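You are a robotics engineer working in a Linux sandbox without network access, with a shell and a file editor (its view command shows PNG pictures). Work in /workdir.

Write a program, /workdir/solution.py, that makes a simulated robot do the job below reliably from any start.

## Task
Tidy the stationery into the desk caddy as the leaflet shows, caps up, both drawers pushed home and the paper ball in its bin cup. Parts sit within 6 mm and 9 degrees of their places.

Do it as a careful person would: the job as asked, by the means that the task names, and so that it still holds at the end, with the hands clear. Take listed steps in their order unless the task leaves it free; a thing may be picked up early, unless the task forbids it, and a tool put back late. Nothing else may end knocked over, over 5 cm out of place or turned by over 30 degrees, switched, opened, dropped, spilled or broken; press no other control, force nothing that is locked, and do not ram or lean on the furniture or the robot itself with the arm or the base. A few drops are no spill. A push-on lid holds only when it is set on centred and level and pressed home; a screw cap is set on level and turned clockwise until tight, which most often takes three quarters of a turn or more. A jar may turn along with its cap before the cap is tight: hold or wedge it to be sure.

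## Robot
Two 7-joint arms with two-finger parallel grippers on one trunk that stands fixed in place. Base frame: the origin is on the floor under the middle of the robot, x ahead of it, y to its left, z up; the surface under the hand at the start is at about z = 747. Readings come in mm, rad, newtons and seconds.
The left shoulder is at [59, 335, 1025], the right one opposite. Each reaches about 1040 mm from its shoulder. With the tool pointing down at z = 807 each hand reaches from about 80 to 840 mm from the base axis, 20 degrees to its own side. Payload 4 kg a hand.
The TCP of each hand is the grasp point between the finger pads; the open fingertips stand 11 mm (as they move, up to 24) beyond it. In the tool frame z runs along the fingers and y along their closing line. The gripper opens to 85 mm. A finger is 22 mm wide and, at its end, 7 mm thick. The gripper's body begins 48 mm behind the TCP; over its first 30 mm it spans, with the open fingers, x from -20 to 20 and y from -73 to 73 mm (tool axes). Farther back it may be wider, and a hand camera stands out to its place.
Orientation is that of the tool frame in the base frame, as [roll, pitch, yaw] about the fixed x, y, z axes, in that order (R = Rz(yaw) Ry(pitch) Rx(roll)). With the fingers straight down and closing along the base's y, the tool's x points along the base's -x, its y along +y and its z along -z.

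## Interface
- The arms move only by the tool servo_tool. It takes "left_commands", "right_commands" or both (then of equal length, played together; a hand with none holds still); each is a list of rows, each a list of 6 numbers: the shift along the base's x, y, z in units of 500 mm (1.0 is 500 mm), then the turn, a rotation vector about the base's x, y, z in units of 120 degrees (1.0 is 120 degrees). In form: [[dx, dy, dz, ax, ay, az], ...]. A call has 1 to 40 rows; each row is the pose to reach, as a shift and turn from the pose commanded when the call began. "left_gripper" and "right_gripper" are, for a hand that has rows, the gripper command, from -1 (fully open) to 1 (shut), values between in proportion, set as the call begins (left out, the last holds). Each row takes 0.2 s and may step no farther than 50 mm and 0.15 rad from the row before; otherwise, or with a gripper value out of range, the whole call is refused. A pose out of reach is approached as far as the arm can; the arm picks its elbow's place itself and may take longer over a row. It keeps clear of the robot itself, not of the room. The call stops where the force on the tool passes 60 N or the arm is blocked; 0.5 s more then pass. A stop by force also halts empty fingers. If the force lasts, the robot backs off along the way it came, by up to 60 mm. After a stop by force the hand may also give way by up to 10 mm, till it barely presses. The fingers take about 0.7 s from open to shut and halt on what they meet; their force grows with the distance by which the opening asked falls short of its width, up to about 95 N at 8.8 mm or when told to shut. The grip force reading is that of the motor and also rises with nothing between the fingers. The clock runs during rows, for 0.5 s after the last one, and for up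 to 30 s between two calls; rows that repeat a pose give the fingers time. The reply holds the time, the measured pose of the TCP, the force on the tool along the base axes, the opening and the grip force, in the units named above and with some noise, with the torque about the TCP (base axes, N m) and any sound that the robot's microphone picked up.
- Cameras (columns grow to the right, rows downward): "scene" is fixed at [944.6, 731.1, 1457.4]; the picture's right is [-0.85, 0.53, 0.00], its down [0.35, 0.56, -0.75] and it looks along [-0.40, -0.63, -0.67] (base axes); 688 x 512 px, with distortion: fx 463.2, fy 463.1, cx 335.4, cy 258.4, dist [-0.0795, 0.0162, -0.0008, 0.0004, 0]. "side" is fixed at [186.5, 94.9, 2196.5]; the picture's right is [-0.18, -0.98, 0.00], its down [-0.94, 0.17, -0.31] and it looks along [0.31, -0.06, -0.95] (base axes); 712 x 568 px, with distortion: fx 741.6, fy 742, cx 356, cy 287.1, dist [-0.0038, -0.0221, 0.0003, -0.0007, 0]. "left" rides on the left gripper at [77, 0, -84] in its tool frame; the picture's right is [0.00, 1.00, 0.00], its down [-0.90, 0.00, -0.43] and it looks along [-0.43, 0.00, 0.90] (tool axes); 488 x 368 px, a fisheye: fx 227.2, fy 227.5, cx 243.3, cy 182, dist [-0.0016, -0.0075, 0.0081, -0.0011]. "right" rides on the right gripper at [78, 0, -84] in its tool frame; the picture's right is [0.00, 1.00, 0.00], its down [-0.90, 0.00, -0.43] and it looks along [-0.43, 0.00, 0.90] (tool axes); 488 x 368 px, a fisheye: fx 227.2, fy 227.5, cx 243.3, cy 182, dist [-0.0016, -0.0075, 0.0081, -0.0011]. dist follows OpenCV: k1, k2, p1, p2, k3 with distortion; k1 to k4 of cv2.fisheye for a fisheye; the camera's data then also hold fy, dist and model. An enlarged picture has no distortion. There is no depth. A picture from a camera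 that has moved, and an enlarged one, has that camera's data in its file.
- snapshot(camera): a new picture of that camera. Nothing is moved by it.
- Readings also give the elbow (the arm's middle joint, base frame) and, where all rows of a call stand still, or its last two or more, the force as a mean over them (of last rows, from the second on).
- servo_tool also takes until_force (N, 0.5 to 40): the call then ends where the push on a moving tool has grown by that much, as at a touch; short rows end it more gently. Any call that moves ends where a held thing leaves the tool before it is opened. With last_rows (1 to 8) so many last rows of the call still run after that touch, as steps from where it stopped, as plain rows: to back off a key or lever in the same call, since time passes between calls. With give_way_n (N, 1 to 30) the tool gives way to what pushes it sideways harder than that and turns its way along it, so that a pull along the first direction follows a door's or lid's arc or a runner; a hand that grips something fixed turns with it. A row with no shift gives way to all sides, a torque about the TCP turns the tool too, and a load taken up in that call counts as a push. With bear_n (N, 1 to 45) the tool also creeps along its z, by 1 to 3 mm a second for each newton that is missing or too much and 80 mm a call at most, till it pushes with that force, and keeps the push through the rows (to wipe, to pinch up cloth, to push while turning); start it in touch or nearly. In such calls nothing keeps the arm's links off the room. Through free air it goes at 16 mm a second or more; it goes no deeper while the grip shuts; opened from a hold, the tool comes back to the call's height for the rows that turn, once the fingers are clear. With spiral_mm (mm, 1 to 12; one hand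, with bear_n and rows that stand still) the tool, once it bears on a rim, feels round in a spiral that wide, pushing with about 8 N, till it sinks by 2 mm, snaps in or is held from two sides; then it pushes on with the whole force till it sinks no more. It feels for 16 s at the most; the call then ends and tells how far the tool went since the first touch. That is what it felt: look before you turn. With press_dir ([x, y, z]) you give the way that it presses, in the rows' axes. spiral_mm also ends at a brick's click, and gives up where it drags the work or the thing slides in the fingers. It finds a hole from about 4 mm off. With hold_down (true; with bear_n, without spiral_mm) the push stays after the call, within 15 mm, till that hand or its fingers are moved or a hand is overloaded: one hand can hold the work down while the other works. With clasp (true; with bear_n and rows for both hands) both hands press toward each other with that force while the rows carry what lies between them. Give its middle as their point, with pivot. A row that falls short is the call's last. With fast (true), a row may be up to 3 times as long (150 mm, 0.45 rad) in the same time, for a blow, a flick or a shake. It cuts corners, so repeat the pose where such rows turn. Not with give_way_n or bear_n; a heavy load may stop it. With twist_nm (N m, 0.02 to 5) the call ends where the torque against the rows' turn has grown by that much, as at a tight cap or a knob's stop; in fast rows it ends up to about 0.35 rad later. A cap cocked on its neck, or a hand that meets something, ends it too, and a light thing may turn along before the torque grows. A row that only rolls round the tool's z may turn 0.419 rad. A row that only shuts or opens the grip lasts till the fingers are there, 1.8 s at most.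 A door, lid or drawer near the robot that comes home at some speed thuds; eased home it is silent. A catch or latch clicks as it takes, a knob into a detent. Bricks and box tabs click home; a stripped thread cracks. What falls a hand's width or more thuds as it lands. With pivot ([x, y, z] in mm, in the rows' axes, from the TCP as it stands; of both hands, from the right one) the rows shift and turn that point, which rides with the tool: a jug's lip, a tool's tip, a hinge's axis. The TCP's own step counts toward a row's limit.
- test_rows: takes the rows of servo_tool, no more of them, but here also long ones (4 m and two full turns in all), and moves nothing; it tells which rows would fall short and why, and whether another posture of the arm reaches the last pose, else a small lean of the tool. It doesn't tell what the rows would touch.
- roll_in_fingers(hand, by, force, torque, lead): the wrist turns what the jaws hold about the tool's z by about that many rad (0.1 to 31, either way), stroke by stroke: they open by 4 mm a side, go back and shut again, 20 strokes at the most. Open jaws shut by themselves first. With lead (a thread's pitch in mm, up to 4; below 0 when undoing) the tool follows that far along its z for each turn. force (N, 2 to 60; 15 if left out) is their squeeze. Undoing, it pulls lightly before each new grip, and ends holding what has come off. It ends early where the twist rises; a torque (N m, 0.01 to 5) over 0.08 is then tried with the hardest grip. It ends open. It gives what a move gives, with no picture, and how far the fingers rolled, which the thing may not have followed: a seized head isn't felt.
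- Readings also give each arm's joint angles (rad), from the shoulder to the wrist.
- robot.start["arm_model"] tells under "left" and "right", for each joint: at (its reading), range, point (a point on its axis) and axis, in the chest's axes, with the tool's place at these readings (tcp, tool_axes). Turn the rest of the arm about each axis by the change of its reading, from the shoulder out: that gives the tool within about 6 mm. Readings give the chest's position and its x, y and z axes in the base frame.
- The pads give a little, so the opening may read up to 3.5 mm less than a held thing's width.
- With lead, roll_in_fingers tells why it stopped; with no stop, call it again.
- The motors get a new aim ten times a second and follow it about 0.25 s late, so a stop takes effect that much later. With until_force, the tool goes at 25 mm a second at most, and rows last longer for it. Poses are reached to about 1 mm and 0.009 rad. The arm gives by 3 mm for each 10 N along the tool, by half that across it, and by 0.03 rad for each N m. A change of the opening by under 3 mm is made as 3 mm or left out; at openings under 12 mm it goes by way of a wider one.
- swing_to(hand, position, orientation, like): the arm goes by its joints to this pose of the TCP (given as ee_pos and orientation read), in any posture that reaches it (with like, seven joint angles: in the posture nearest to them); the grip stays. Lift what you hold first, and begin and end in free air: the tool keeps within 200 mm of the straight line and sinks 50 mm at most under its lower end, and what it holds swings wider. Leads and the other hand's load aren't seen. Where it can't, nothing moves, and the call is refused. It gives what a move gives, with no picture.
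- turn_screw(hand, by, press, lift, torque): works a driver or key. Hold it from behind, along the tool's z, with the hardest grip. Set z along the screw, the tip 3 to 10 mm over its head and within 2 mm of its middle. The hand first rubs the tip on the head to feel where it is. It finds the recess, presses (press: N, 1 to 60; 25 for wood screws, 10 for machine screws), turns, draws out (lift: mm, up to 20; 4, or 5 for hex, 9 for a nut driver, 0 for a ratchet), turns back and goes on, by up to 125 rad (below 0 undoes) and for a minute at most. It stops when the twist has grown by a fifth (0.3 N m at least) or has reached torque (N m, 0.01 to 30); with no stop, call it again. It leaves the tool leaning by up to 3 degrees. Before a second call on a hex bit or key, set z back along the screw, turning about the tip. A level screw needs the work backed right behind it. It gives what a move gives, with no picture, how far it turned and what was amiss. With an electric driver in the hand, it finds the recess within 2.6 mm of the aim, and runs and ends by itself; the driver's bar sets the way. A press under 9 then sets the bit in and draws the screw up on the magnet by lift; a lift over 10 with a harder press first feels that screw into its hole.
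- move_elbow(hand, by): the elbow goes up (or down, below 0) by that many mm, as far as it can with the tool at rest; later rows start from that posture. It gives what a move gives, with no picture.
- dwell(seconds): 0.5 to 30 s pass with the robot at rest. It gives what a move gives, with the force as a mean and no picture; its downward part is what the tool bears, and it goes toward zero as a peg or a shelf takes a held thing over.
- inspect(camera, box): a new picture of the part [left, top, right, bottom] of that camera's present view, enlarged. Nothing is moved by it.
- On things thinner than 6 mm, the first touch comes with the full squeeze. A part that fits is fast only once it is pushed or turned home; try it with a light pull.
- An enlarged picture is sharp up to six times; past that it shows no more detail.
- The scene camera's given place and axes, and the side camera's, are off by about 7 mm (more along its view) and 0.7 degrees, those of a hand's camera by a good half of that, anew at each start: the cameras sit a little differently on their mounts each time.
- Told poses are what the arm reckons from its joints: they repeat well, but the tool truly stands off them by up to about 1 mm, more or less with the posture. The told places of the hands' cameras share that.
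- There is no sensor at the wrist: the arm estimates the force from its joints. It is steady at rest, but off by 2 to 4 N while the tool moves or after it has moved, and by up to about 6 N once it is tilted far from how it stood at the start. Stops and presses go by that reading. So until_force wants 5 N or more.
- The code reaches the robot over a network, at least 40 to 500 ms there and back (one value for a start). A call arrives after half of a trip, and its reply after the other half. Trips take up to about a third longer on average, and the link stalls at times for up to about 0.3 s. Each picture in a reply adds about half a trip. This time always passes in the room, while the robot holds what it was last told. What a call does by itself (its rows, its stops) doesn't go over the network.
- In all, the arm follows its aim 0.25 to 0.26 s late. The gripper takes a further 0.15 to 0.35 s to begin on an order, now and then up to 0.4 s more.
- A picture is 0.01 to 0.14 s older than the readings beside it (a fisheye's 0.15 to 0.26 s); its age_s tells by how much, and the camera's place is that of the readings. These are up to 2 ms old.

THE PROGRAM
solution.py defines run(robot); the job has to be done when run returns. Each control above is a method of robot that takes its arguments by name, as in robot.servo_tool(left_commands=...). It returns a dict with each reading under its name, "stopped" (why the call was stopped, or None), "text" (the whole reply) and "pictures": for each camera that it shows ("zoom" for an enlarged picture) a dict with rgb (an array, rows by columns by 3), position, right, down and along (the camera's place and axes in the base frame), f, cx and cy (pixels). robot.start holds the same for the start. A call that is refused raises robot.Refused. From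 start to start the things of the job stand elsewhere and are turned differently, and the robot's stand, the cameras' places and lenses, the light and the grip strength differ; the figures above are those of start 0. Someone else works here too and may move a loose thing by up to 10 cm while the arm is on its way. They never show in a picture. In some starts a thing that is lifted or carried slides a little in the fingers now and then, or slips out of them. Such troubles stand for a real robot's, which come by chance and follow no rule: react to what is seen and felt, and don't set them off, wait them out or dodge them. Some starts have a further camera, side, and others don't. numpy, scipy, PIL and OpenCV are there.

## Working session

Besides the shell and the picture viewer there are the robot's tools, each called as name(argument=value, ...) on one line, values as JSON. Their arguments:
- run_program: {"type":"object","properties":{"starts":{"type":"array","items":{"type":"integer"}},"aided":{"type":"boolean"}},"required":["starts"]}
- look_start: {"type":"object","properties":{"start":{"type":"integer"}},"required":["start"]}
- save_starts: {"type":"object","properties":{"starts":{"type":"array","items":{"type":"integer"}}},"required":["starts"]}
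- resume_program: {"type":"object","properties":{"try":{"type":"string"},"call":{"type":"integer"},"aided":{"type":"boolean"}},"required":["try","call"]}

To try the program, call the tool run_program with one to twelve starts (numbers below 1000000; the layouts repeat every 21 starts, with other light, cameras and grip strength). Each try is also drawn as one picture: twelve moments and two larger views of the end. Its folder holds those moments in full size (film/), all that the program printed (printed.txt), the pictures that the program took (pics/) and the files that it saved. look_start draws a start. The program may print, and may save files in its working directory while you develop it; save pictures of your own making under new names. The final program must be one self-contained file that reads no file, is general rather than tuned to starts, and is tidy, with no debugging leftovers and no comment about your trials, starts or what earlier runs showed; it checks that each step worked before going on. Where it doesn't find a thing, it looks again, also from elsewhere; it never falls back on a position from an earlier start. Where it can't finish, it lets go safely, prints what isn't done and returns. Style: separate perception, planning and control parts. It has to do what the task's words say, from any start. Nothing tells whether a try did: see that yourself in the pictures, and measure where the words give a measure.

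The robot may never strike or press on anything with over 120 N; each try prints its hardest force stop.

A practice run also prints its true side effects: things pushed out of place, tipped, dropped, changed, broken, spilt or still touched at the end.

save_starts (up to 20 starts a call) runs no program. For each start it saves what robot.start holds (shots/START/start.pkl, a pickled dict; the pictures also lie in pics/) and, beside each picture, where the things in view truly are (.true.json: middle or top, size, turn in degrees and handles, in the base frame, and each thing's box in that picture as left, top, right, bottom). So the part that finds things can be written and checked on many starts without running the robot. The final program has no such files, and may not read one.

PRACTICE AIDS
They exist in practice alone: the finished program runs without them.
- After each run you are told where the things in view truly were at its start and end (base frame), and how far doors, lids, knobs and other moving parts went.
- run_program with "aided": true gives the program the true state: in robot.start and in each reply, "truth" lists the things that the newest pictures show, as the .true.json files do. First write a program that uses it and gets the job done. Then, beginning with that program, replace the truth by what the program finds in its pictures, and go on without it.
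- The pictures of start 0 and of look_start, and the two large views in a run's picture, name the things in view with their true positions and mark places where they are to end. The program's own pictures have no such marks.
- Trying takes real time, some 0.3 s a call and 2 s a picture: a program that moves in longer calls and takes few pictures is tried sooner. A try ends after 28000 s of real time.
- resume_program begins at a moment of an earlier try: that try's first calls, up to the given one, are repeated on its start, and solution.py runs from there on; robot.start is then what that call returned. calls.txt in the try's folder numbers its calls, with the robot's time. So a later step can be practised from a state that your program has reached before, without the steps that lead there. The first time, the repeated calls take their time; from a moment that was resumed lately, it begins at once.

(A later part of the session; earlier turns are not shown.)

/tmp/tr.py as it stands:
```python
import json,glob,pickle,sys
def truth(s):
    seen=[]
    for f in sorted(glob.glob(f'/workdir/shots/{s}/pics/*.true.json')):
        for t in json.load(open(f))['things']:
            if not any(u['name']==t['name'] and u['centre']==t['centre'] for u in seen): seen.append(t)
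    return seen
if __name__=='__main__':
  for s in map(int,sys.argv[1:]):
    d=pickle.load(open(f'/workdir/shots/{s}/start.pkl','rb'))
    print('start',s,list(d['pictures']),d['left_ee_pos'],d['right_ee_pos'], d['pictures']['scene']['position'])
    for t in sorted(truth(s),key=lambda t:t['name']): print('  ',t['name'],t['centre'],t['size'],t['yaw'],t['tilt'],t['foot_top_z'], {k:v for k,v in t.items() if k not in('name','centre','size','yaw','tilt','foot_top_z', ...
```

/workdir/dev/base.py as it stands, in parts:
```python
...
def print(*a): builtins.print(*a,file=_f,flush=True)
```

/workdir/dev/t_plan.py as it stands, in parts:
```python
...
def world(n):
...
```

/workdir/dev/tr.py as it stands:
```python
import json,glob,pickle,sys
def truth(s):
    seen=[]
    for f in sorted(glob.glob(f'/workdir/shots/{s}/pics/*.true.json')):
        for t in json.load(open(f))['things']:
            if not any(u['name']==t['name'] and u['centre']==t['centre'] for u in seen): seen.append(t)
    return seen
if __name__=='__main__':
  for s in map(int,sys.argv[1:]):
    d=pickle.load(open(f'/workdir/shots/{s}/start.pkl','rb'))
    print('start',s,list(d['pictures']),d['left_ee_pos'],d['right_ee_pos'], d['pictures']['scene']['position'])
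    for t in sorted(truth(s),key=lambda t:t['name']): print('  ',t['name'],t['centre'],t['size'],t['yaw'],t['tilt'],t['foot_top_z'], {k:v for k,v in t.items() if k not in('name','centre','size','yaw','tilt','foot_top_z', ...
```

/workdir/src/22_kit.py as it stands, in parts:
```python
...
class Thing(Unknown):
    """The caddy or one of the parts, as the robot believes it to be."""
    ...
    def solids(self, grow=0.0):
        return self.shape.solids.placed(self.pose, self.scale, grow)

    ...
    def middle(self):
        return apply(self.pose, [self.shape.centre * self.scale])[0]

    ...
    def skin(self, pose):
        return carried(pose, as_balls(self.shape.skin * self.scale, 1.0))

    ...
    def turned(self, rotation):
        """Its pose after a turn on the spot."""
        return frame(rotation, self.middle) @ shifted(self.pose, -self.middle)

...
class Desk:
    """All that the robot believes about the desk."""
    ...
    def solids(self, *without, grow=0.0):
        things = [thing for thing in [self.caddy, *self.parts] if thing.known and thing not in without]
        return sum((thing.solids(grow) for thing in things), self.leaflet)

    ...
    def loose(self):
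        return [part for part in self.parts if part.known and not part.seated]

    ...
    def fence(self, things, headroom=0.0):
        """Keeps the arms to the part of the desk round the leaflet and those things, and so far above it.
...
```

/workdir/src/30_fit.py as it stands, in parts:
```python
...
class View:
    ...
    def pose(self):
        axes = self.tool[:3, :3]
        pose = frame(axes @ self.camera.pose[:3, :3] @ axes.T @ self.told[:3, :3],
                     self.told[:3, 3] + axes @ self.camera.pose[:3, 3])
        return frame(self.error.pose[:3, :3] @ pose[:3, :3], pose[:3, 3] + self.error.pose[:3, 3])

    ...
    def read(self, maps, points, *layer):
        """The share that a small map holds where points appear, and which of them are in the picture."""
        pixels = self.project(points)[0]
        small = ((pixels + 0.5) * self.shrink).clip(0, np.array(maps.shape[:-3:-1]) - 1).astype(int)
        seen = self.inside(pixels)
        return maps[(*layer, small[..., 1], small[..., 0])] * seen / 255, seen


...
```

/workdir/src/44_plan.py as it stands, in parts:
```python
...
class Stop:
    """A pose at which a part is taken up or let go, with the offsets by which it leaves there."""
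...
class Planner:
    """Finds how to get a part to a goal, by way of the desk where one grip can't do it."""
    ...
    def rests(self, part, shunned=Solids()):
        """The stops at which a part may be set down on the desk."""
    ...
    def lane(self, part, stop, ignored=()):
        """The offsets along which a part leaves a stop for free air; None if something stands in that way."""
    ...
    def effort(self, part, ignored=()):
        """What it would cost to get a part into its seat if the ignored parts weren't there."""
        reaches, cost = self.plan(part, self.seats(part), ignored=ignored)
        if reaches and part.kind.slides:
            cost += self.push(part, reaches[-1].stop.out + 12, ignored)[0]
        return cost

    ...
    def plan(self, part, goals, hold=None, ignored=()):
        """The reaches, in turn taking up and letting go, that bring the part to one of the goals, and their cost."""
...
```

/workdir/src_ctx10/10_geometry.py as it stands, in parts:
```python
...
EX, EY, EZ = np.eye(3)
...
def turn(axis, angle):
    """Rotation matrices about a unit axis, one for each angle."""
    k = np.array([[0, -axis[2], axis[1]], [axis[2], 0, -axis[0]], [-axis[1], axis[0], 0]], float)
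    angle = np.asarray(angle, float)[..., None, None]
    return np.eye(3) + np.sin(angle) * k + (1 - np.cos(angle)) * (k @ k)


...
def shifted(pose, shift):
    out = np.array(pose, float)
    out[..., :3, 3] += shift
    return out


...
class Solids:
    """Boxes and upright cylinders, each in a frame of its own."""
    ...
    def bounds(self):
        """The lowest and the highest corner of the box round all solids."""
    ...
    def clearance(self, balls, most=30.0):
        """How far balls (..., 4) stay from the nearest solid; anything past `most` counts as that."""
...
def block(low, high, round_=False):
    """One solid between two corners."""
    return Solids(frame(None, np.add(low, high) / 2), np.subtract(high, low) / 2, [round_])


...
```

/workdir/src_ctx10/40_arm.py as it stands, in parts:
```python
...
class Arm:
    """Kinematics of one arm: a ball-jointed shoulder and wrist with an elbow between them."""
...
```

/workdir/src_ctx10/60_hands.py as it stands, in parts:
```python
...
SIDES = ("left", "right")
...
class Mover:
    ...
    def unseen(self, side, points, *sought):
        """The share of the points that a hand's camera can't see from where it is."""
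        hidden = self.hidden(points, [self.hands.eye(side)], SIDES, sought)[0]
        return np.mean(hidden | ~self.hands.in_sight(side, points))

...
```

View /workdir/runs/045_start134/film.png

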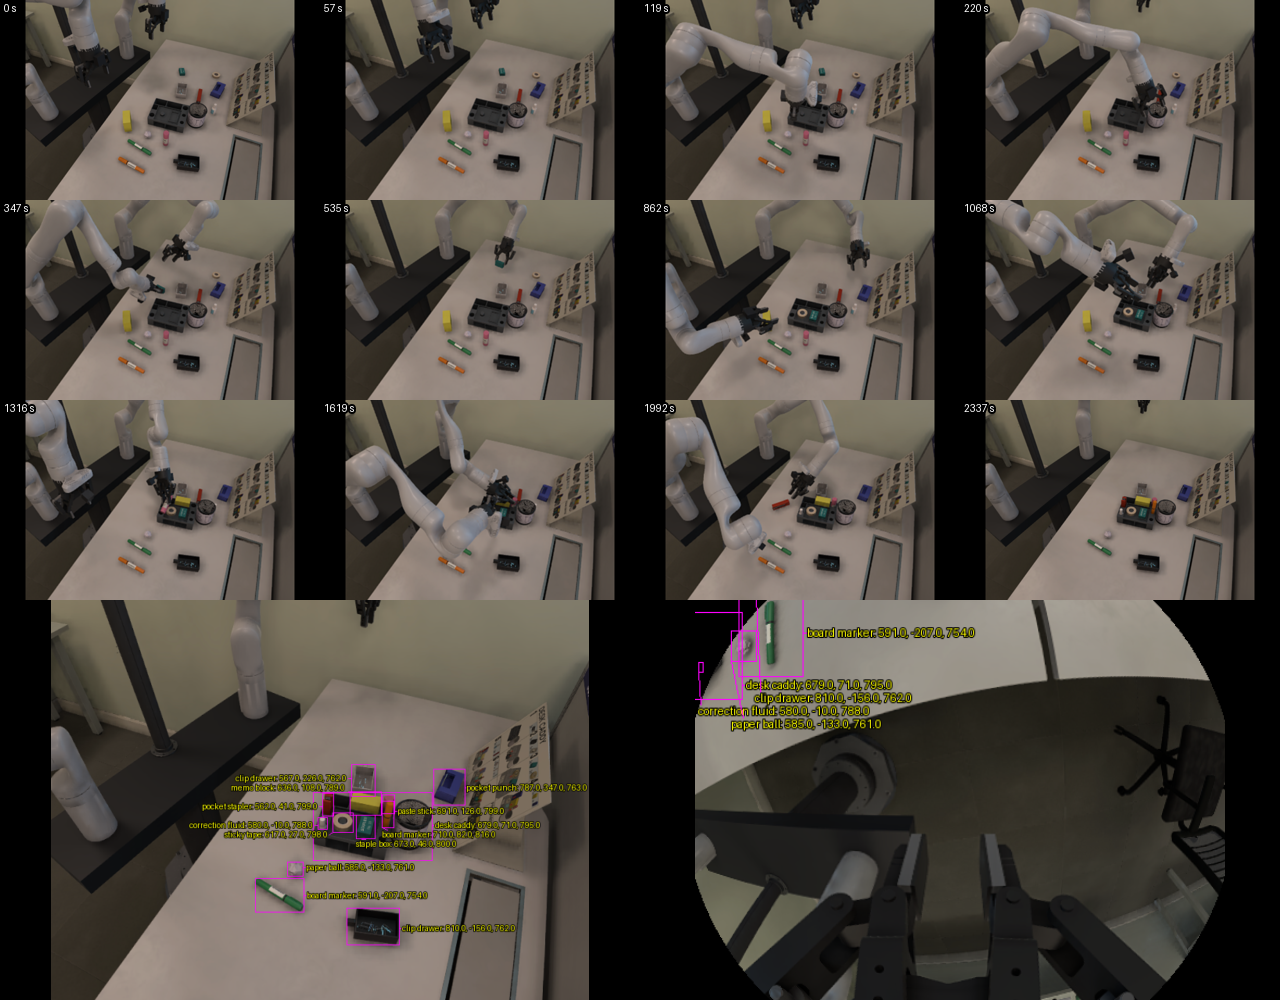

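```bash
cd /workdir; sed -n '/^class Thing/,$p' src/22_kit.py; grep -n "def dev_checkpoint" -A25 dev/*.py | head -60
```

```text
class Thing(Unknown):
    """The caddy or one of the parts, as the robot believes it to be."""

    def __init__(self, kind, pose=None, scale=1.0):
        super().__init__(pose, scale)
        self.kind, self.shape = kind, kind.shape
        self.known = pose is not None
        self.oriented = False    # it is settled which way round it lies
        self.strayed = False     # it has left its pose, and is likely somewhere near
        self.stowed = None       # its pose in the caddy's frame, once it is in its place

    @property
    def seated(self):
        return self.stowed is not None

    def lose(self):
        self.known, self.oriented, self.strayed, self.stowed = False, False, True, None

    def solids(self, grow=0.0):
        return self.shape.solids.placed(self.pose, self.scale, grow)

    def screen(self, grow):
        return self.shape.screen.placed(self.pose, self.scale, grow)

    @property
    def middle(self):
        return apply(self.pose, [self.shape.centre * self.scale])[0]

    @property
    def radius(self):
        low, high = self.shape.solids.bounds()
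        return np.linalg.norm(high - low) / 2 * self.scale

    def resting(self, up, yaws):
        """Its poses with that axis up and its middle over the origin of a level top, at each of the yaws."""
        tipped = frame(aligning(up, EZ))
        bottom = self.shape.solids.placed(tipped, self.scale).bounds()[0][2]
        middle = apply(tipped, [self.shape.centre * self.scale])[0]
        return frame(turn(EZ, yaws)) @ shifted(tipped, -np.r_[middle[:2], bottom])

    def skin(self, pose):
        return carried(pose, as_balls(self.shape.skin * self.scale, 1.0))

    def outside(self, margin=0.0):
        """Points on the box round it that a camera should see."""
        low, high = np.array(self.shape.solids.bounds()) * self.scale + [[-margin], [margin]]
        points = apply(self.pose, grid(*np.linspace(low, high, 3).T))
        points[:, 2] = np.maximum(points[:, 2], self.bottom + 3)
        return points

    @property
    def lengthwise(self):
        """That of its axes along which it reaches farthest over the desk."""
        reaches = np.linalg.norm(self.pose[:2, :3], axis=0) * np.ptp(self.shape.solids.bounds(), axis=0)
        return self.pose[:3, reaches.argmax()]

    @property
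    def bottom(self):
        return self.solids().bounds()[0][2]

    @property
    def upward(self):
        """The direction of what would point up if it rested on the nearest of its sides."""
        up = self.pose[2, :3]
        lying = self.kind.turns == ROUND and abs(up[2]) < 0.7
        return self.pose[:3, :3] @ unit(up * ((1, 1, 0) if lying else np.abs(up) == np.abs(up).max()))

    @property
    def askew(self):
        return self.upward[2] < 0.998

    def turned(self, rotation):
        """Its pose after a turn on the spot."""
        return frame(rotation, self.middle) @ shifted(self.pose, -self.middle)

    def half_turns(self, axes=None):
        """Its other poses after a half turn about each of its own axes, or of the given ones."""
        poses = [self.turned(turn(axis, np.pi)) for axis in (self.pose[:3, :3].T if axes is None else axes)]
        return [pose for pose in poses if likeness_gap(self, pose, self.pose)[1] > 90]

    def nearby(self):
        """Its pose, and those that are easily taken for it: shifted lengthwise, or after a half turn on the spot."""
        if self.kind.reversible:
            return [self.pose] if self.pose[2, 2] > -0.5 else self.half_turns()[:1]
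        turned = self.half_turns(None if self.strayed or self.askew else [EZ])
        shifts = (0, -6, 6, -13, 13) if turned else (0,)
        return [shifted(pose, shift * self.lengthwise) for pose in (self.pose, *turned) for shift in shifts]


class Desk:
    """All that the robot believes about the desk."""

    def __init__(self):
        self.level = 750.0
        self.caddy = Thing(Kind("caddy", caddy_shape()))
        self.steps = [[Thing(kind) for kind in step] for step in leaflet_steps()]
        self.parts = [part for step in self.steps for part in step]
        self.leaflet = Solids()
        self.unseen = block((640, -1500, 0), (2000, 1500, self.level + 300)) + block(
            (200, -1500, 0), (2000, 1500, self.level + 120))
        self.ground = np.zeros((0, 2))     # points that are known to lie over the desk's top

    def solids(self, *without, grow=0.0):
        things = [thing for thing in [self.caddy, *self.parts] if thing.known and thing not in without]
        return sum((thing.solids(grow) for thing in things), self.leaflet)

    def obstacles(self, *without):
        """What the hands keep clear of: the things, the places where strayed ones may be, and the unseen room."""
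        solids = self.solids(*without) + self.unseen
        for thing in [self.caddy, *self.parts]:
            if thing.strayed and not thing.known:
                middle, reach = thing.middle[:2], 100 + thing.radius
                solids += block(np.r_[middle - reach, 0], np.r_[middle + reach, self.level + 100], True)
        return solids

    def room(self, thing, points):
        """How far points are from the desk's top and from all things but that one, the caddy's hollows being open."""
        caddy, balls = self.caddy, as_balls(points[:, :3])
        parts = self.loose() if thing is caddy else [part for part in self.parts if part.known and part is not thing]
        gaps = [points[:, 2] - self.level, sum((part.solids() for part in parts), Solids()).clearance(balls)]
        if thing is not caddy:
            hollows = caddy_hollows().placed(caddy.pose, caddy.scale)
            gaps.append(np.maximum(caddy.solids().clearance(balls), -hollows.clearance(balls)))
        return np.min(gaps, 0)

    def bears(self, thing, pose):
        """Whether the desk or another thing would bear a thing at a pose, without its being sunk into them."""
        skin = thing.skin(pose)
        gaps = self.room(thing, skin)
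        return gaps.min() < 8 and np.mean(gaps < -4) < 0.15 and skin[:, 2].min() > self.level - 6

    def loose(self):
        return [part for part in self.parts if part.known and not part.seated]

    def seat(self, part, out=0.0):
        """Where the part belongs, or so far out of there."""
        kind, scale = part.kind, self.caddy.scale
        return self.caddy.pose @ frame(kind.seat[:3, :3], kind.seat[:3, 3] * scale + out * kind.way)

    def way(self, part):
        return self.caddy.pose[:3, :3] @ part.kind.way

    def offset(self, part):
        """How far a part is short of its seat and beside the way there (mm), and turned from it (degrees)."""
        seat, way = self.seat(part), self.way(part)
        shift = part.middle - apply(seat, [part.shape.centre * part.scale])[0]
        return shift @ way, np.linalg.norm(np.cross(shift, way)), likeness_gap(part, part.pose, seat)[1]

    def at_home(self, part):
        out, beside, angle = self.offset(part)
        return -4 < out < part.kind.leeway and beside < max(part.kind.leeway, 4) and angle < 7 and part.known

    def in_bay(self, part):
        out, beside, angle = self.offset(part)
        return part.kind.slides and -4 < out < 60 and beside < 4 and angle < 7

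    def settle(self, part):
        """Counts a part as put away, or no longer, by where it lies; gives whether it is."""
        part.stowed = inverse(self.caddy.pose) @ part.pose if self.at_home(part) else None
        return part.seated

    def follow_caddy(self):
        for part in self.parts:
            if part.seated:
                part.pose = self.caddy.pose @ part.stowed

    def mouth(self, part):
        """Points on the caddy round the opening that a part goes into."""
        middle = apply(self.seat(part), [part.shape.centre * part.scale])[0]
        x, y, _ = apply(inverse(self.caddy.pose), [middle])[0] / self.caddy.scale
        if part.kind.slides:
            points = grid(x + np.array([-45, 0, 45]), [FRONT - 1], (3, 25, CADDY_TOP + 1))
        else:
            points = grid(x + np.array([-45, 0, 45]), y + np.array([-45, 0, 45]), [CADDY_TOP + 1])
        return apply(self.caddy.pose, points * self.caddy.scale)

    def footprint(self, pose):
        """The room that the caddy takes at a pose, with what the drawers need before it until they are in."""
        ahead = 20 if all(part.seated for part in self.parts if part.kind.slides) else 135
        solids = block((-90, FRONT, -10), (90, -FRONT, 100)) + block((-62, FRONT - ahead, -10), (62, FRONT, 100))
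        solids += block(np.r_[np.subtract(CUP, 42), -10], np.r_[np.add(CUP, 42), 100], True)
        return solids.placed(pose, self.caddy.scale)

    def fence(self, things, headroom=0.0):
        """Keeps the arms to the part of the desk round the leaflet and those things, and so far above it.

        A wall stands past the desk's left end, and low screens at its far side and its right end.
        """
        middles, board = np.array([thing.middle for thing in things]), self.leaflet.poses[0]
        rightward, top = board[:3, 0], self.level + 420
        left_arm = [(450, 330, self.level)]
        places = (np.r_[middles, left_arm] - board[:3, 3]) @ rightward
        ends = (block((-2000, -2000, 0), (min(places.min() - 130, -430), 2000, 3000))
                + block((max(places.max() + 200, 850), -2000, 0), (2000, 2000, top)))
        far = max(middles[:, 0].max() + 130, self.caddy.middle[0] + 290, 930)
        self.ground = middles[:, :2]
        self.unseen = (block((far, -1500, 0), (2000, 1500, top)) + block((-500, -1500, 0), (170, 1500, top - 200))
                       + ends.placed(frame(aligning(EX, rightward), board[:3, 3] * (1, 1, 0))))
        if headroom:
            self.unseen += block((0, -1500, 0), (2000, 1500, self.level + headroom))
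dev/hooks.py:62:def dev_checkpoint(job, part):
dev/hooks.py-63-    d = job.desk
dev/hooks.py-64-    st = dict(things=[(t.pose, t.scale, t.known, t.stowed, t.oriented) for t in [d.caddy] + d.parts], level=d.level, ground=d.ground, calls=_D['calls'],
dev/hooks.py-65-              leaflet=(d.leaflet.poses, d.leaflet.halves, d.leaflet.rounds), cams={s: (c.pose, c.white) for s, c in job.hands.cameras.items()},
dev/hooks.py-66-              pictures={s: {k: (v if k != 'rgb' else v[:, :, :1] * 0) for k, v in job.hands.lenses[s].items()} for s in SIDES},
dev/hooks.py-67-              start={k: v for k, v in _D['start'].items() if k not in ('pictures', 'text', 'truth')})
dev/hooks.py-68-    pickle.dump(st, open(f"state{_D['calls']:04d}.pkl", 'wb')); log('CHECKPOINT', part.kind.name, f"rt {time.time() - _D['t0']:.0f} cpu {time.process_time():.0f}")
dev/hooks.py-69-def dev_resume(job):
dev/hooks.py-70-    st = _D.get('state')
dev/hooks.py-71-    if not st: return False
dev/hooks.py-72-    d = job.desk
dev/hooks.py-73-    for t, v in zip([d.caddy] + d.parts, st['things']): t.pose, t.scale, t.known, t.stowed, t.oriented = v
dev/hooks.py-74-    d.level, d.ground, d.leaflet = st['level'], st['ground'], Solids(*st['leaflet']); d.fence([type('T', (), dict(middle=np.r_[g, d.level])) for g in st['ground']])
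dev/hooks.py-75-    for s, c in job.hands.cameras.items(): c.pose, c.white = st['cams'][s]
dev/hooks.py-76-    job.hands.reading = _D['reading']; job.hands.aims = {s: job.hands.pose(s) for s in SIDES}; _D['calls'] = st['calls']
dev/hooks.py-77-    return True
dev/hooks.py-78-_run = run
dev/hooks.py-79-def run(robot):
dev/hooks.py-80-    _D['start'] = robot.start
dev/hooks.py-81-    if robot.start['time_s'] > 0 and CONFIG.get('state'):
dev/hooks.py-82-        st = _D['state'] = pickle.load(open(CONFIG['state'], 'rb')); _D['reading'] = robot.start
dev/hooks.py-83-        class Proxy:
dev/hooks.py-84-            start = dict(st['start'], pictures=st['pictures'])
dev/hooks.py-85-            def __getattr__(self, name): return getattr(_D['robot'], name)
dev/hooks.py-86-        _D['robot'] = robot; _D['start'] = Proxy.start; robot = Proxy()
dev/hooks.py-87-    try: CONFIG.get('main', _run)(robot)
```

```bash
cd /workdir; ls dev | tr '\n' ' '; echo; grep -ln "state0" dev/*.py | head; grep -n "def find_leaflet" -A60 src/32_search.py
```

```text
base.py bel.sh build.py cat.py chk.py closes.py ed.py ends.py ends.txt ends2.py ends3.py hooks.py keep.sh kit.py leaflets.py lib.py m_caddy.py m_parts.py m_rect.py margins.py mk_flip.py mk_flip2.py rect.py rf.py rv.py sheet.py sv.py t_ball.py t_cal.py t_col.py t_dims.py t_exam.py t_flip.py t_home.py t_knob.py t_leaf.py t_plan.py t_search.py t_trap.py t_tumble.py tr.py two.py x1.py x_crack.py x_crack2.py x_crush.py x_drop.py x_flat.py x_leaflet.py x_light.py x_survey.py x_wrong.py 
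dev/rv.py
187:def find_leaflet(views, level):
188-    """The leaflet's leaning board, with the stand behind it, as a solid."""
189-    points = common_points(views)
190-    points = points[(points[:, 2] > level + 15) & (points[:, 2] < level + 330)]
191-    board, rng = points[:0], np.random.default_rng(0)
192-    for _ in range(600 if len(points) > 12 else 0):
193-        a, b, c = points[rng.choice(len(points), 3, replace=False)]
194-        normal = unit(np.cross(b - a, c - a))
195-        on = points[np.abs((points - a) @ normal) < 5]
196-        if 0.2 < abs(normal[2]) < 0.85 and len(on) > len(board):
197-            board = on
198-    if len(board) < 25:
199-        raise Setback("the leaflet isn't to be seen")
200-    centre = board.mean(0)
201-    normal = np.linalg.svd(board - centre, full_matrices=False)[2][2]
202-    normal *= np.sign(normal[2])
203-    along = unit(np.cross(EZ, normal))
204-    up = np.cross(normal, along)
205-    places = np.sort((board - centre) @ along)
206-    run = max((places[(places >= first) & (places < first + LEAFLET_WIDTH)] for first in places), key=len)
207-    margin = max(30, LEAFLET_WIDTH - 15 - np.ptp(run))
208-    foot, top = (level + np.array([0, 295]) - centre[2]) / up[2]
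209-    slab = block((run[0] - margin, foot - 10, -180), (run[-1] + margin, top, 4))
210-    return slab.placed(frame(np.c_[along, up, normal], centre))
```

```bash
cd /workdir; sed -n '/^class Kind/,/^class Thing/p' src/22_kit.py; grep -n "def hand_balls" -B12 -A32 src/40_arm.py
```

```text
class Kind:
    """What is known of a part, and where the leaflet puts it."""
    name: str
    shape: Shape
    seat: np.ndarray = None      # its pose in the caddy
    depth: float = 0.0           # how far it goes into the caddy
    pinches: tuple = ()          # closing axes, each with the box of the part that the pads may bear on
    ups: tuple = (EZ,)           # its axes that can point up while it rests, the usual one first
    steady: int = 1              # so many of those are fit to set it down on
    turns: int = 1               # so many turns about its z look alike
    squeezes: tuple = FIRMLY
    way: np.ndarray = field(default_factory=lambda: EZ)    # out of its seat
    outs: tuple = (0,)           # how far short of its seat it may be let go
    leeway: float = 4.0          # how far from its seat it may lie in the end
    crumpled: bool = False       # its outline is too vague to measure it between the fingers
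    reversible: bool = False     # it is the same upside down

    @property
    def slides(self):
        return self.way[2] == 0

    @property
    def twins(self):
        return frame(turn(EZ, np.arange(self.turns) * 2 * np.pi / self.turns))


def leaflet_steps():
    """The parts in the order of the leaflet's steps."""
    whole = ((-200,) * 3, (200,) * 3)
    flat = ((EX, whole), (EY, whole), (EZ, whole))
    across = flat[:1]

    def in_pocket(name, shape, rotation=np.eye(3)):
        low, high = shape.solids.placed(frame(rotation)).bounds()
        seat = frame(rotation, np.r_[np.mean(POCKETS[name], 0) - (low + high)[:2] / 2, FLOOR - low[2]])
        return name, shape, seat, CADDY_TOP - FLOOR

    def in_hole(name, shape):
        return name, shape, frame(None, np.r_[HOLES[name][0], FLOOR]), CADDY_TOP - FLOOR

    def drawer(name, colour):
        front = ((-30, -60, 0), (30, -32.5, 40))
        return Kind(name, drawer_shape(colour), frame(None, (BAYS[name], -29.2, 6.0)), 93.8,
                    ((EX, whole), (EY, front), (EZ, whole)), (EZ, -EY, EX, -EX, -EZ), 4,
                    way=-EY, outs=(6, 40), leeway=1.6)

    def marker(colour):
        return Kind(*in_hole(colour + " marker", marker_shape(colour)), across, (EY, EZ), 1, ROUND)

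    return [
        [drawer("grey drawer", "grey"), drawer("black drawer", "dark")],
        [Kind("staple box", staples_shape(), frame(None, (29.75, -21.0, TRAY)), 4.6, flat, ANY_SIDE, 6, 2, GENTLY),
         Kind("tape", tape_shape(), frame(None, np.r_[PEG, TRAY]), 12.4, across, (EZ, EY), 1, ROUND, reversible=True)],
        [Kind(*in_pocket("punch", punch_shape(), ON_END), flat[1:], ANY_SIDE, 4, 1, HARD),
         Kind(*in_pocket("memo block", block_shape(36.3, 17.2, 72.8, "yellow")), flat, ANY_SIDE, 6, 2, reversible=True),
         Kind(*in_hole("paste stick", paste_shape()), across, (EZ, EY), 2, ROUND)],
        [Kind(*in_hole("correction fluid", fluid_shape()), across, (EZ, EY), 2, ROUND),
         Kind(*in_pocket("stapler", stapler_shape(), ON_END), flat[1:], (EZ, EY, -EY, -EX, -EZ), 4)],
        [Kind("paper ball", ball_shape(), frame(None, np.r_[CUP, 4.0]), 92.3,
              ((EX, ((-20, -4, 12), (20, 4, 20))),), (EZ,), 1, ROUND, DEEPLY,
              outs=(40, 55, 70), leeway=30.0, crumpled=True, reversible=True),
         marker("orange"), marker("green")]]


class Unknown:
    """A pose and a size that fits to the pictures may change."""

    def __init__(self, pose=None, scale=1.0):
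        self.pose = np.eye(4) if pose is None else np.array(pose)
        self.scale = scale


class Thing(Unknown):
8-
9-
10-# Balls (x, y, z, radius) of a finger, from the middle of its pad's end, and of the hand, in the tool's frame.
11-FINGER = np.r_[as_balls(grid((-10.5, 10.5), (0.5, 7), [-0.5]), 0.5),
12-               as_balls(grid((-7.25, 0, 7.25), [3.75], np.arange(-3.75, -35, -7.5)), 3.75),
13-               as_balls(grid([0], [7.5], (-13, -23, -33)), 7), as_balls(grid((-6, 6), [12], [-44]), 11)]
14-HAND = np.array([(0, 0, -69, 22), (0, -22, -90, 23), (0, 22, -90, 23), (-41, 0, -93, 21), (-41, 0, -112, 21),
15-                 (0, 0, -122, 42), (0, 0, -160, 42), (0, 0, -200, 44), (48, 0, -116, 20), (58, -26, -157, 33),
16-                 (58, 26, -157, 33), (0, 0, -250, 54), (78, 0, -99, 26), (0, 0, -309, 66)], float)
17-LOWEST = [0, 2, -2, -1]
18-
19-
20:def hand_balls(width):
21-    """Balls (..., n, 4) that cover a hand at the given openings, in the tool's frame."""
22-    width = np.minimum(width, 85.0)[..., None, None]
23-    pad = width / 2 * np.array([0, 1, 0, 0]) + fingertip(width) * np.array([0, 0, 1, 0])
24-    knuckle, hinge = pad + (0, 17, -53, 16), (0, 46, -79, 17) + width * np.array([0, 0.156, 0, 0])
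25-    links = [knuckle + share * (hinge - knuckle) for share in (0, 0.33, 0.67, 1)]
26-    struts = [(1 - share) * (pad + (x, 9, -46, 9)) + share * np.array([x, 14, -58, 10])
27-              for x in (-11, 11) for share in (0, 0.5)]
28-    finger = np.concatenate([pad + FINGER, *links, *struts], -2)
29-    return np.concatenate([finger, finger * (1, -1, 1, 1), np.broadcast_to(HAND, width.shape[:-2] + HAND.shape)], -2)
30-
31-
32-class Arm:
33-    """Kinematics of one arm: a ball-jointed shoulder and wrist with an elbow between them."""
34-
35-    SWIVELS = np.radians([-40, -20, 0, 20, 40, 60])    # of the elbow, outward from straight up
36-
37-    def __init__(self, side, start):
38-        model = start["arm_model"][side]
39-        chest = frame(np.array(start["chest axes"]).T, start["chest position"])
40-        self.side = side
41-        self.outward = 1 if side == "left" else -1
42-        self.low, self.high = np.array(model["range"]).T
43-        self.points = apply(chest, model["point"])
44-        self.axes = unit(np.array(model["axis"]) @ chest[:3, :3].T)
45-        tool_axes = Rotation.from_matrix(np.array(model["tool_axes"]).T).as_matrix()
46-        self.tool = chest @ frame(tool_axes, model["tcp"])
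47-        self.tool, self.points, self.axes = self.forward(-np.array(model["at"]))
48-        self.signs = np.sign(self.axes[:, 1] + self.axes[:, 2])
49-        self.shoulder = self.points[1]
50-        self.upper, self.fore = np.diff(self.points[[1, 3, 5], 2])
51-        self.hand = self.tool[2, 3] - self.points[5, 2]
52-        self.reach = self.upper + self.fore - 6
```

```bash
cd /workdir; cat dev/t_trap.py | head -50; cat dev/lib.py | head -40
```

```text
import sys
args=sys.argv[1:]; sys.argv=sys.argv[:1]
exec(open('/workdir/dev/t_plan.py').read().split("if __name__")[0])
rng=np.random.default_rng(int(args[0])); bad=0; N=int(args[1]); fixed=0
for k in range(N):
    n=int(rng.choice([0,1,3,4,5,6,7,8,9,10,11,12])); d,arms=world(n); P=Planner(arms,d)
    i=int(rng.integers(12)); p=d.parts[i]; p.known=True; p.scale=d.caddy.scale
    for q in d.parts[:i]: q.known=True; q.scale=p.scale; q.pose=d.seat(q); d.settle(q)
    up=p.kind.ups[int(rng.integers(len(p.kind.ups)))]
    yaw0=np.arctan2(d.caddy.pose[1,0],d.caddy.pose[0,0]); a=rng.uniform(0,2*np.pi)
    yaw=yaw0+(np.pi/2*rng.integers(4) if rng.random()<.6 else rng.uniform(0,6.3))
    rest=p.resting(up,np.array([yaw]))[0]; c=np.r_[d.caddy.middle[:2],d.level]
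    for r in np.arange(330,30,-1.0):
        pose=shifted(rest,c+r*np.array([np.cos(a),np.sin(a),0]))
        if d.solids(p,*d.loose()).clearance(p.skin(pose)).min()<0.5 and r<300: break
        p.pose=pose
    for q in d.loose():
        if q is not p and q.solids().clearance(p.skin(p.pose)).min()<1: q.known=False
    if d.leaflet.clearance(p.skin(p.pose)).min()<3: continue
    t0=time.time(); B=P.blockers(p)
    line=f'{n} {p.kind.name} up {up} at {apply(inverse(d.caddy.pose),[p.middle])[0].round()} {"TRAPPED" if B is None else len(B)}'
    if B is None:
        bad+=1
        if P.haul.__code__.co_argcount>1:
            try:
                path=P.haul(p); S,sol=P.swept(path); m=d.caddy.middle
                for b in S: line+=aside(P,b,sol)
                side,g=P.handle(path); d.caddy.pose=path[-1]; d.follow_caddy()
                B=P.blockers(p); fixed+=B is not None
                line+=f' HAUL {(d.caddy.middle-m)[:2].round()} {np.degrees(step_between(path[0],path[-1])[5]):.0f} -> {"TRAPPED" if B is None else len(B)}'
            except Setback as s: line+=' '+str(s)
        print(line,f'({time.time()-t0:.0f}s)',flush=True)
print('trapped',bad,'of',N,'fixed',fixed)
import sys,glob,pickle,os,time
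sys.path.insert(0,'/workdir/dev')
_parts=sorted(glob.glob('/workdir/src/*.py'))
for _p in _parts: exec(compile(open(_p).read(),_p,'exec'))
np.set_printoptions(precision=2,suppress=True,linewidth=170)
def draw(view,things,others=Solids(),k=1,gain=True):
    im=view.image[:,:,::-1].copy()
    if gain: im=255*(im/np.percentile(im,99.5)).clip(0,1)**0.7
    im=cv2.resize(im.astype(np.uint8),None,fx=k,fy=k,interpolation=cv2.INTER_CUBIC)
    for t in things:
        m=Match(t,view,sum((u.solids(1.0) for u in things if u is not t),others),3)
        if not len(m.points): continue
        near=(m.strength*np.exp(-0.5*(m.offsets/np.maximum(1,.45*m.fineness)[:,None])**2)).max(1)
        for p,n in zip(m.pixels,near): cv2.circle(im,tuple(int(round(x*16)) for x in (p+.5)*k-.5),14,(0,255,0) if n>0.4 else (0,0,255),-1,cv2.LINE_AA,4)
    return im
def fitdims(build,x0,things,views,doubts,prior=2.0,rounds=(3,2,1.2,.8,.5,.5),free=None):
    """alternate pose fits and Gauss-Newton on the shape's dimensions (dict name->value)"""
    x=dict(x0); names=[n for n in x if free is None or n in free]
    cols={};count=len(names)
    for u,d in doubts.items(): cols[u]=slice(count,count+d.shape[1]); count+=d.shape[1]
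    change=np.zeros(count)
    for reach in rounds:
      for it in range(3):
        sh=build(x); alts=[build({**x,n:x[n]+1e-4}) for n in names]
        N=np.eye(count); b=-change.copy()
        for t in things:
          t.shape=sh
          for v in views:
            w=max(.7,.5*reach*v.focal/v.project(t.pose[:3,3])[1]); m=Match(t,v,Solids(),2.5*w)
            if len(m.points)<4: continue
            world,miss,wt=m.pull(w); g=m.gradient(world); rows=np.zeros((len(world),count))
            for u,blk in _effects(m,world):
                if u in doubts: rows[:,cols[u]]=blk@doubts[u]
            for i,a in enumerate(alts):
                if len(a.edges)!=len(sh.edges): continue
                t.shape=a; p=outline(t,v.pose[:3,3])[0][m.index]; t.shape=sh
                rows[:,i]=np.sum(g*((p-m.points)@t.pose[:3,:3].T*t.scale),1)/1e-4*prior
            wt=wt/(0.5+w**2+(0.4*m.fineness)**2); N+=rows.T@(rows*wt[:,None]); b+=rows.T@(wt*miss)
        st=np.linalg.solve(N,b); change+=st
        for i,n in enumerate(names): x[n]+=st[i]*prior
```

```bash
cd /workdir; sed -n 1,30p dev/t_plan.py; cat > dev/t_state.py <<'E'
exec(open('/workdir/dev/lib.py').read())
def load(path):
    st=pickle.load(open(path,'rb')); d=Desk()
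    for t,v in zip([d.caddy]+d.parts,st['things']): t.pose,t.scale,t.known,t.stowed,t.oriented=v
    d.level,d.ground,d.leaflet=st['level'],st['ground'],Solids(*st['leaflet'])
    d.fence([type('T',(),dict(middle=np.r_[g,d.level])) for g in st['ground']])
    return d,{s:Arm(s,st['start']) for s in SIDES}
E
cat > /tmp/a.py <<'E'
exec(open('/workdir/dev/t_state.py').read())
d,arms=load('/workdir/runs/045_start134/state0583.pkl'); P=Planner(arms,d)
p=[q for q in d.parts if q.kind.name=='punch'][0]
print(p.middle, p.pose.round(2))
print('leaflet clearance',d.leaflet.clearance(p.skin(p.pose)).min(),'unseen',d.unseen.clearance(p.skin(p.pose)).min())
print('lane',P.lane(p,Stop(p.pose)))
print('effort',P.effort(p))
print('to rests',P.plan(p,P.rests(p))[1])
for name in ('leaflet','unseen'):
    k=getattr(d,name); setattr(d,name,block((5000,0,0),(5001,1,1))); print('without',name,P.effort(p)); setattr(d,name,k)
print(d.leaflet.poses.round(2),d.leaflet.halves)
for q in d.loose(): print(q.kind.name,q.middle.round())
E
OMP_NUM_THREADS=1 python3 /tmp/a.py
```

```text
exec(open('/workdir/dev/sv.py').read())
from tr import truth
def world(n):
    T=truth(n); st=pickle.load(open(f'/workdir/shots/{n}/start.pkl','rb')); th,Z,s=true_things(T)
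    d=Desk(); d.level=Z
    for t in [d.caddy]+d.parts:
        u=th.get(t.kind.name)
        if u is not None: t.pose,t.scale,t.known=u.pose,s,True
    f=f'/workdir/runs/011_start{n+42}/views.pkl'
    L=[t for t in (survey_truth(pickle.load(open(f,'rb'))) if os.path.exists(f) else T) if 'leaflet' in t['name']]
    if L:
        L=L[0]; R=turn(EZ,np.radians(L['yaw'])); w=L['size'][0]/2+30
        d.leaflet=block((-w,-10,-180),(w,340,4)).placed(frame(R@turn(EX,np.radians(60)),np.r_[L['centre'][:2],Z]-R[:,1]*L['size'][1]/2))
    else: d.leaflet=block((0,0,0),(1,1,1)).placed(frame(turn(EZ,-np.pi/2),(1500,300,0)))
    d.fence([d.caddy]+[p for p in d.parts if p.known])
    return d,{h:Arm(h,st) for h in('left','right')}
def desc(r): return f"{r.side[0]}{np.degrees(np.arccos(-r.tool[2,2])):.0f}"
def aside(P,b,shun):
    R,c=P.plan(b,P.rests(b,shun))
    if R: b.pose=R[-1].stop.pose
    return f' [{b.kind.name[:5]} {c:.1f}]'
if __name__=='__main__':
  for n in map(int,sys.argv[1:]):
    d,arms=world(n); P=Planner(arms,d); line=f'{n} awk {P.awkwardness(d.caddy.pose[None])[0]:.0f}:'; t0=time.time()
    for p in d.parts:
        if not p.known: line+=f' {p.kind.name[:5]}?'; continue
        B=P.blockers(p)
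        if B is None:
            path=P.haul(p); B,sol=P.swept(path); m=d.caddy.middle
            for b in B: line+=aside(P,b,sol)Traceback (most recent call last):
  File "/tmp/a.py", line 2, in <module>
    d,arms=load('/workdir/runs/045_start134/state0583.pkl'); P=Planner(arms,d)
           ~~~~^^^^^^^^^^^^^^^^^^^^^^^^^^^^^^^^^^^^^^^^^^^^
  File "<string>", line 7, in load
  File "/workdir/src/40_arm.py", line 53, in __init__
    self.camera = inverse(told_pose(start, side)) @ camera_pose(start["pictures"][side])
                                                                ~~~~~^^^^^^^^^^^^
KeyError: 'pictures'
```

```bash
cd /workdir; sed -i "s/Arm(s,st\['start'\])/Arm(s,dict(st['start'],pictures=st['pictures']))/" dev/t_state.py; OMP_NUM_THREADS=1 python3 /tmp/a.py
```

```text
[787.24 346.99 763.62] [[ -0.1   -0.99   0.   787.21]
 [  0.99  -0.1    0.   346.97]
 [ -0.     0.     1.   745.51]
 [  0.     0.     0.     1.  ]]
leaflet clearance -2.1081319942281453 unseen 30.0
lane [[ 0.  0.  0.]
 [ 0.  0. 45.]]
effort inf
to rests inf
without leaflet inf
without unseen inf
[[[  0.23   0.49  -0.84 985.35]
  [ -0.97   0.12  -0.2  369.09]
  [  0.     0.87   0.5  845.24]
  [  0.     0.     0.     1.  ]]] [[236.41 175.31  92.  ]]
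grey drawer [570. 217. 763.]
black drawer [ 818. -152.  764.]
punch [787. 347. 764.]
memo block [ 464. -140.  783.]
paste stick [560. 420. 794.]
correction fluid [788. 179. 783.]
stapler [675. 240. 760.]
paper ball [ 585. -133.  761.]
orange marker [ 617. -298.  754.]
green marker [ 591. -208.  754.]
```

```bash
cd /workdir; cat > /tmp/a.py <<'E'
exec(open('/workdir/dev/t_state.py').read())
d,arms=load('/workdir/runs/045_start134/state0583.pkl'); P=Planner(arms,d)
p=[q for q in d.parts if q.kind.name=='punch'][0]
print(np.ptp(p.shape.solids.bounds(),axis=0)*p.scale)
for name in ('leaflet','unseen'):
    k=getattr(d,name); setattr(d,name,block((5000,0,0),(5001,1,1))); R,c=P.plan(p,P.rests(p)); print('without',name,c); setattr(d,name,k)
base=p.pose.copy()
for s in (5,10,15,20,25,30,40):
    p.pose=shifted(base,(-s,0,0)); R,c=P.plan(p,P.rests(p)); print(s,'clear',d.leaflet.clearance(p.skin(p.pose)).min().round(1),c, R and (R[0].side,np.degrees(np.arccos(-R[0].tool[2,2])).round(),R[0].width))
E
OMP_NUM_THREADS=1 python3 /tmp/a.py; grep -a "leaflet" runs/045_start134/log.txt | head -3; python3 - <<'E'
import json,glob
for n in range(21):
    f=glob.glob(f'/workdir/shots/{n}/pics/*.true.json')
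    seen={}
    for g in f:
        j=json.load(open(g))
        for t in (j if isinstance(j,list) else j.get('things',[])):
            if 'leaflet' in t['name']: seen=t
    print(n,seen)
E
```

```text
[103.45  57.52  36.21]
without leaflet inf
without unseen inf
5 clear 2.1 2.8653767108917236 ('left', np.float64(15.0), np.float64(57.51932578261712))
10 clear 6.3 2.20771861076355 ('left', np.float64(15.0), np.float64(57.51932578261712))
15 clear 10.5 1.8165124654769897 ('left', np.float64(15.0), np.float64(57.51932578261712))
20 clear 14.9 1.598615288734436 ('left', np.float64(15.0), np.float64(57.51932578261712))
25 clear 19.5 1.445946455001831 ('left', np.float64(15.0), np.float64(57.51932578261712))
30 clear 24.1 1.3287216424942017 ('left', np.float64(15.0), np.float64(57.51932578261712))
40 clear 30.0 1.1510791778564453 ('left', np.float64(0.0), np.float64(57.51932578261712))
0 {'name': 'desk caddy leaflet', 'centre': [850.0, 360.0, 884.0], 'size': [432.0, 198.0, 273.0], 'yaw': -79.0, 'tilt': 0, 'foot_top_z': [747.0, 1020.0], 'box': [211, 215, 421, 379]}
1 {}
2 {}
3 {}
4 {}
5 {}
6 {}
7 {'name': 'desk caddy leaflet', 'centre': [900.0, 274.0, 870.0], 'size': [402.0, 185.0, 254.0], 'yaw': -83.0, 'tilt': 0, 'foot_top_z': [743.0, 997.0], 'box': [180, 247, 408, 388]}
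8 {}
9 {}
10 {}
11 {}
12 {}
13 {}
14 {}
15 {'name': 'desk caddy leaflet', 'centre': [871.0, 194.0, 890.0], 'size': [413.0, 189.0, 261.0], 'yaw': -86.0, 'tilt': 0, 'foot_top_z': [759.0, 1020.0], 'box': [224, 219, 412, 371]}
16 {}
17 {}
18 {}
19 {}
20 {}
```

```bash
cd /workdir; grep -a -h "SETBACK.*isn't where" keep/*/log.txt | sed 's/.*SETBACK//' | awk -F'err' '{print $1, $2}' | cut -c1-140 | sort | uniq | head -50; cat > dev/t_far.py <<'E'
import sys
args=sys.argv[1:]; sys.argv=sys.argv[:1]
exec(open('/workdir/dev/t_plan.py').read().split("if __name__")[0])
rng=np.random.default_rng(int(args[0])); N=int(args[1]); bad=tested=0
for k in range(N):
    n=int(rng.integers(21))
    try: d,arms=world(n)
    except Exception as e: continue
    P=Planner(arms,d); loose=d.loose()
    if not loose: continue
    for _ in range(6):
        p=loose[int(rng.integers(len(loose)))]; old=p.pose; a=rng.uniform(0,6.3); r=rng.uniform(20,100)
        p.pose=shifted(p.turned(turn(EZ,rng.uniform(-.5,.5))),(r*np.cos(a),r*np.sin(a),0))
        if d.solids(p).clearance(p.skin(p.pose)).min()>3:
            tested+=1
            far=min(np.linalg.norm(p.middle[:2]-arm.shoulder[:2]) for arm in arms.values())
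            if far>690:
                R,c=P.plan(p,P.rests(p),ignored=[q for q in loose if q is not p])
                if not R: bad+=1; print(n,p.kind.name,Thing(p.kind,old,p.scale).middle.round(),'->',p.middle.round(),round(far),round(np.hypot(*p.middle[:2])),flush=True)
        p.pose=old
print('bad',bad,'of',tested)
E
for s in 1 2 3; do OMP_NUM_THREADS=1 timeout 500 python3 dev/t_far.py $s 40 > /tmp/far$s.txt 2>&1 & done; wait; cat /tmp/far?.txt; nproc
```

```text
 black drawer the black drawer isn't where it was |   [-51.35  52.31   0.43] dyaw -0 tilt 0
 correction fluid the correction fluid isn't where it was |   [-0.09  0.1  -0.22] dyaw -160 tilt 0
 grey drawer the caddy isn't where it was |   [-0.24  0.25 -0.18] dyaw 0 tilt 36
 grey drawer the correction fluid isn't where it was |   [ 0.2  -0.59 -1.34] dyaw 0 tilt 0
 grey drawer the correction fluid isn't where it was |   [ 0.44 -0.37 -1.17] dyaw 0 tilt 0
 grey drawer the correction fluid isn't where it was |   [ 0.48 -0.48 -1.36] dyaw 0 tilt 0
 grey drawer the correction fluid isn't where it was |   [ 0.58 -0.12  0.25] dyaw 0 tilt 0
 grey drawer the correction fluid isn't where it was |   [ 0.69  0.37 -0.69] dyaw 0 tilt 0
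 grey drawer the correction fluid isn't where it was |   [0.31 1.1  0.43] dyaw 0 tilt 0
 grey drawer the correction fluid isn't where it was |   [0.61 0.1  0.4 ] dyaw 0 tilt 0
 grey drawer the correction fluid isn't where it was |   [0.64 0.12 0.37] dyaw 0 tilt 0
 grey drawer the grey drawer isn't where it was  
 grey drawer the staple box isn't where it was |   [ 0.2  -1.33  2.03] dyaw 0 tilt 0
 memo block the memo block isn't where it was |   [-31.62 -57.77  -0.15] dyaw -2 tilt 90
 paste stick the paste stick isn't where it was |   [ 0.9  -8.81  5.13] dyaw 179 tilt 90
 paste stick the paste stick isn't where it was |   [-0.22 -1.32 -0.15] dyaw 178 tilt 90
 paste stick the paste stick isn't where it was |   [-4.89  0.42  0.97] dyaw 180 tilt 90
 punch the punch isn't where it was |   [ 2.05 -5.36  2.33] dyaw 85 tilt 90
 punch the punch isn't where it was |   [-0.15 -1.31  0.36] dyaw 179 tilt 0
 punch the punch isn't where it was |   [-0.37 -0.44  0.51] dyaw -180 tilt 0
 punch the punch isn't where it was |   [-0.47 -0.99  0.38] dyaw -180 tilt 0
 punch the punch isn't where it was |   [-0.7  -0.01  1.21] dyaw -180 tilt 0
 punch the punch isn't where it was |   [-48.28 -26.28   0.19] dyaw 1 tilt 0
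 staple box the staple box isn't where it was  
 staple box the staple box isn't where it was |   [-0.37 -0.09 -1.36] dyaw -0 tilt 0
 staple box the staple box isn't where it was |   [-0.41  0.02 -0.37] dyaw -1 tilt 0
 stapler the stapler isn't where it was |   [ 1.78 -3.71  5.19] dyaw -13 tilt 90
 tape the tape isn't where it was |   [ 0.13 -2.25  0.33] dyaw -170 tilt 0
 tape the tape isn't where it was |   [-46.69  38.01   0.7 ] dyaw 30 tilt 0
17 punch [848. 262. 765.] -> [867. 317. 765.] 807 923
17 punch [848. 262. 765.] -> [851. 217. 765.] 799 878
bad 2 of 193
17 punch [848. 262. 765.] -> [844. 227. 765.] 791 874
17 punch [848. 262. 765.] -> [866. 306. 765.] 806 919
bad 2 of 197
17 black drawer [ 871. -351.  764.] -> [ 878. -267.  764.] 821 918
bad 1 of 208
2
```

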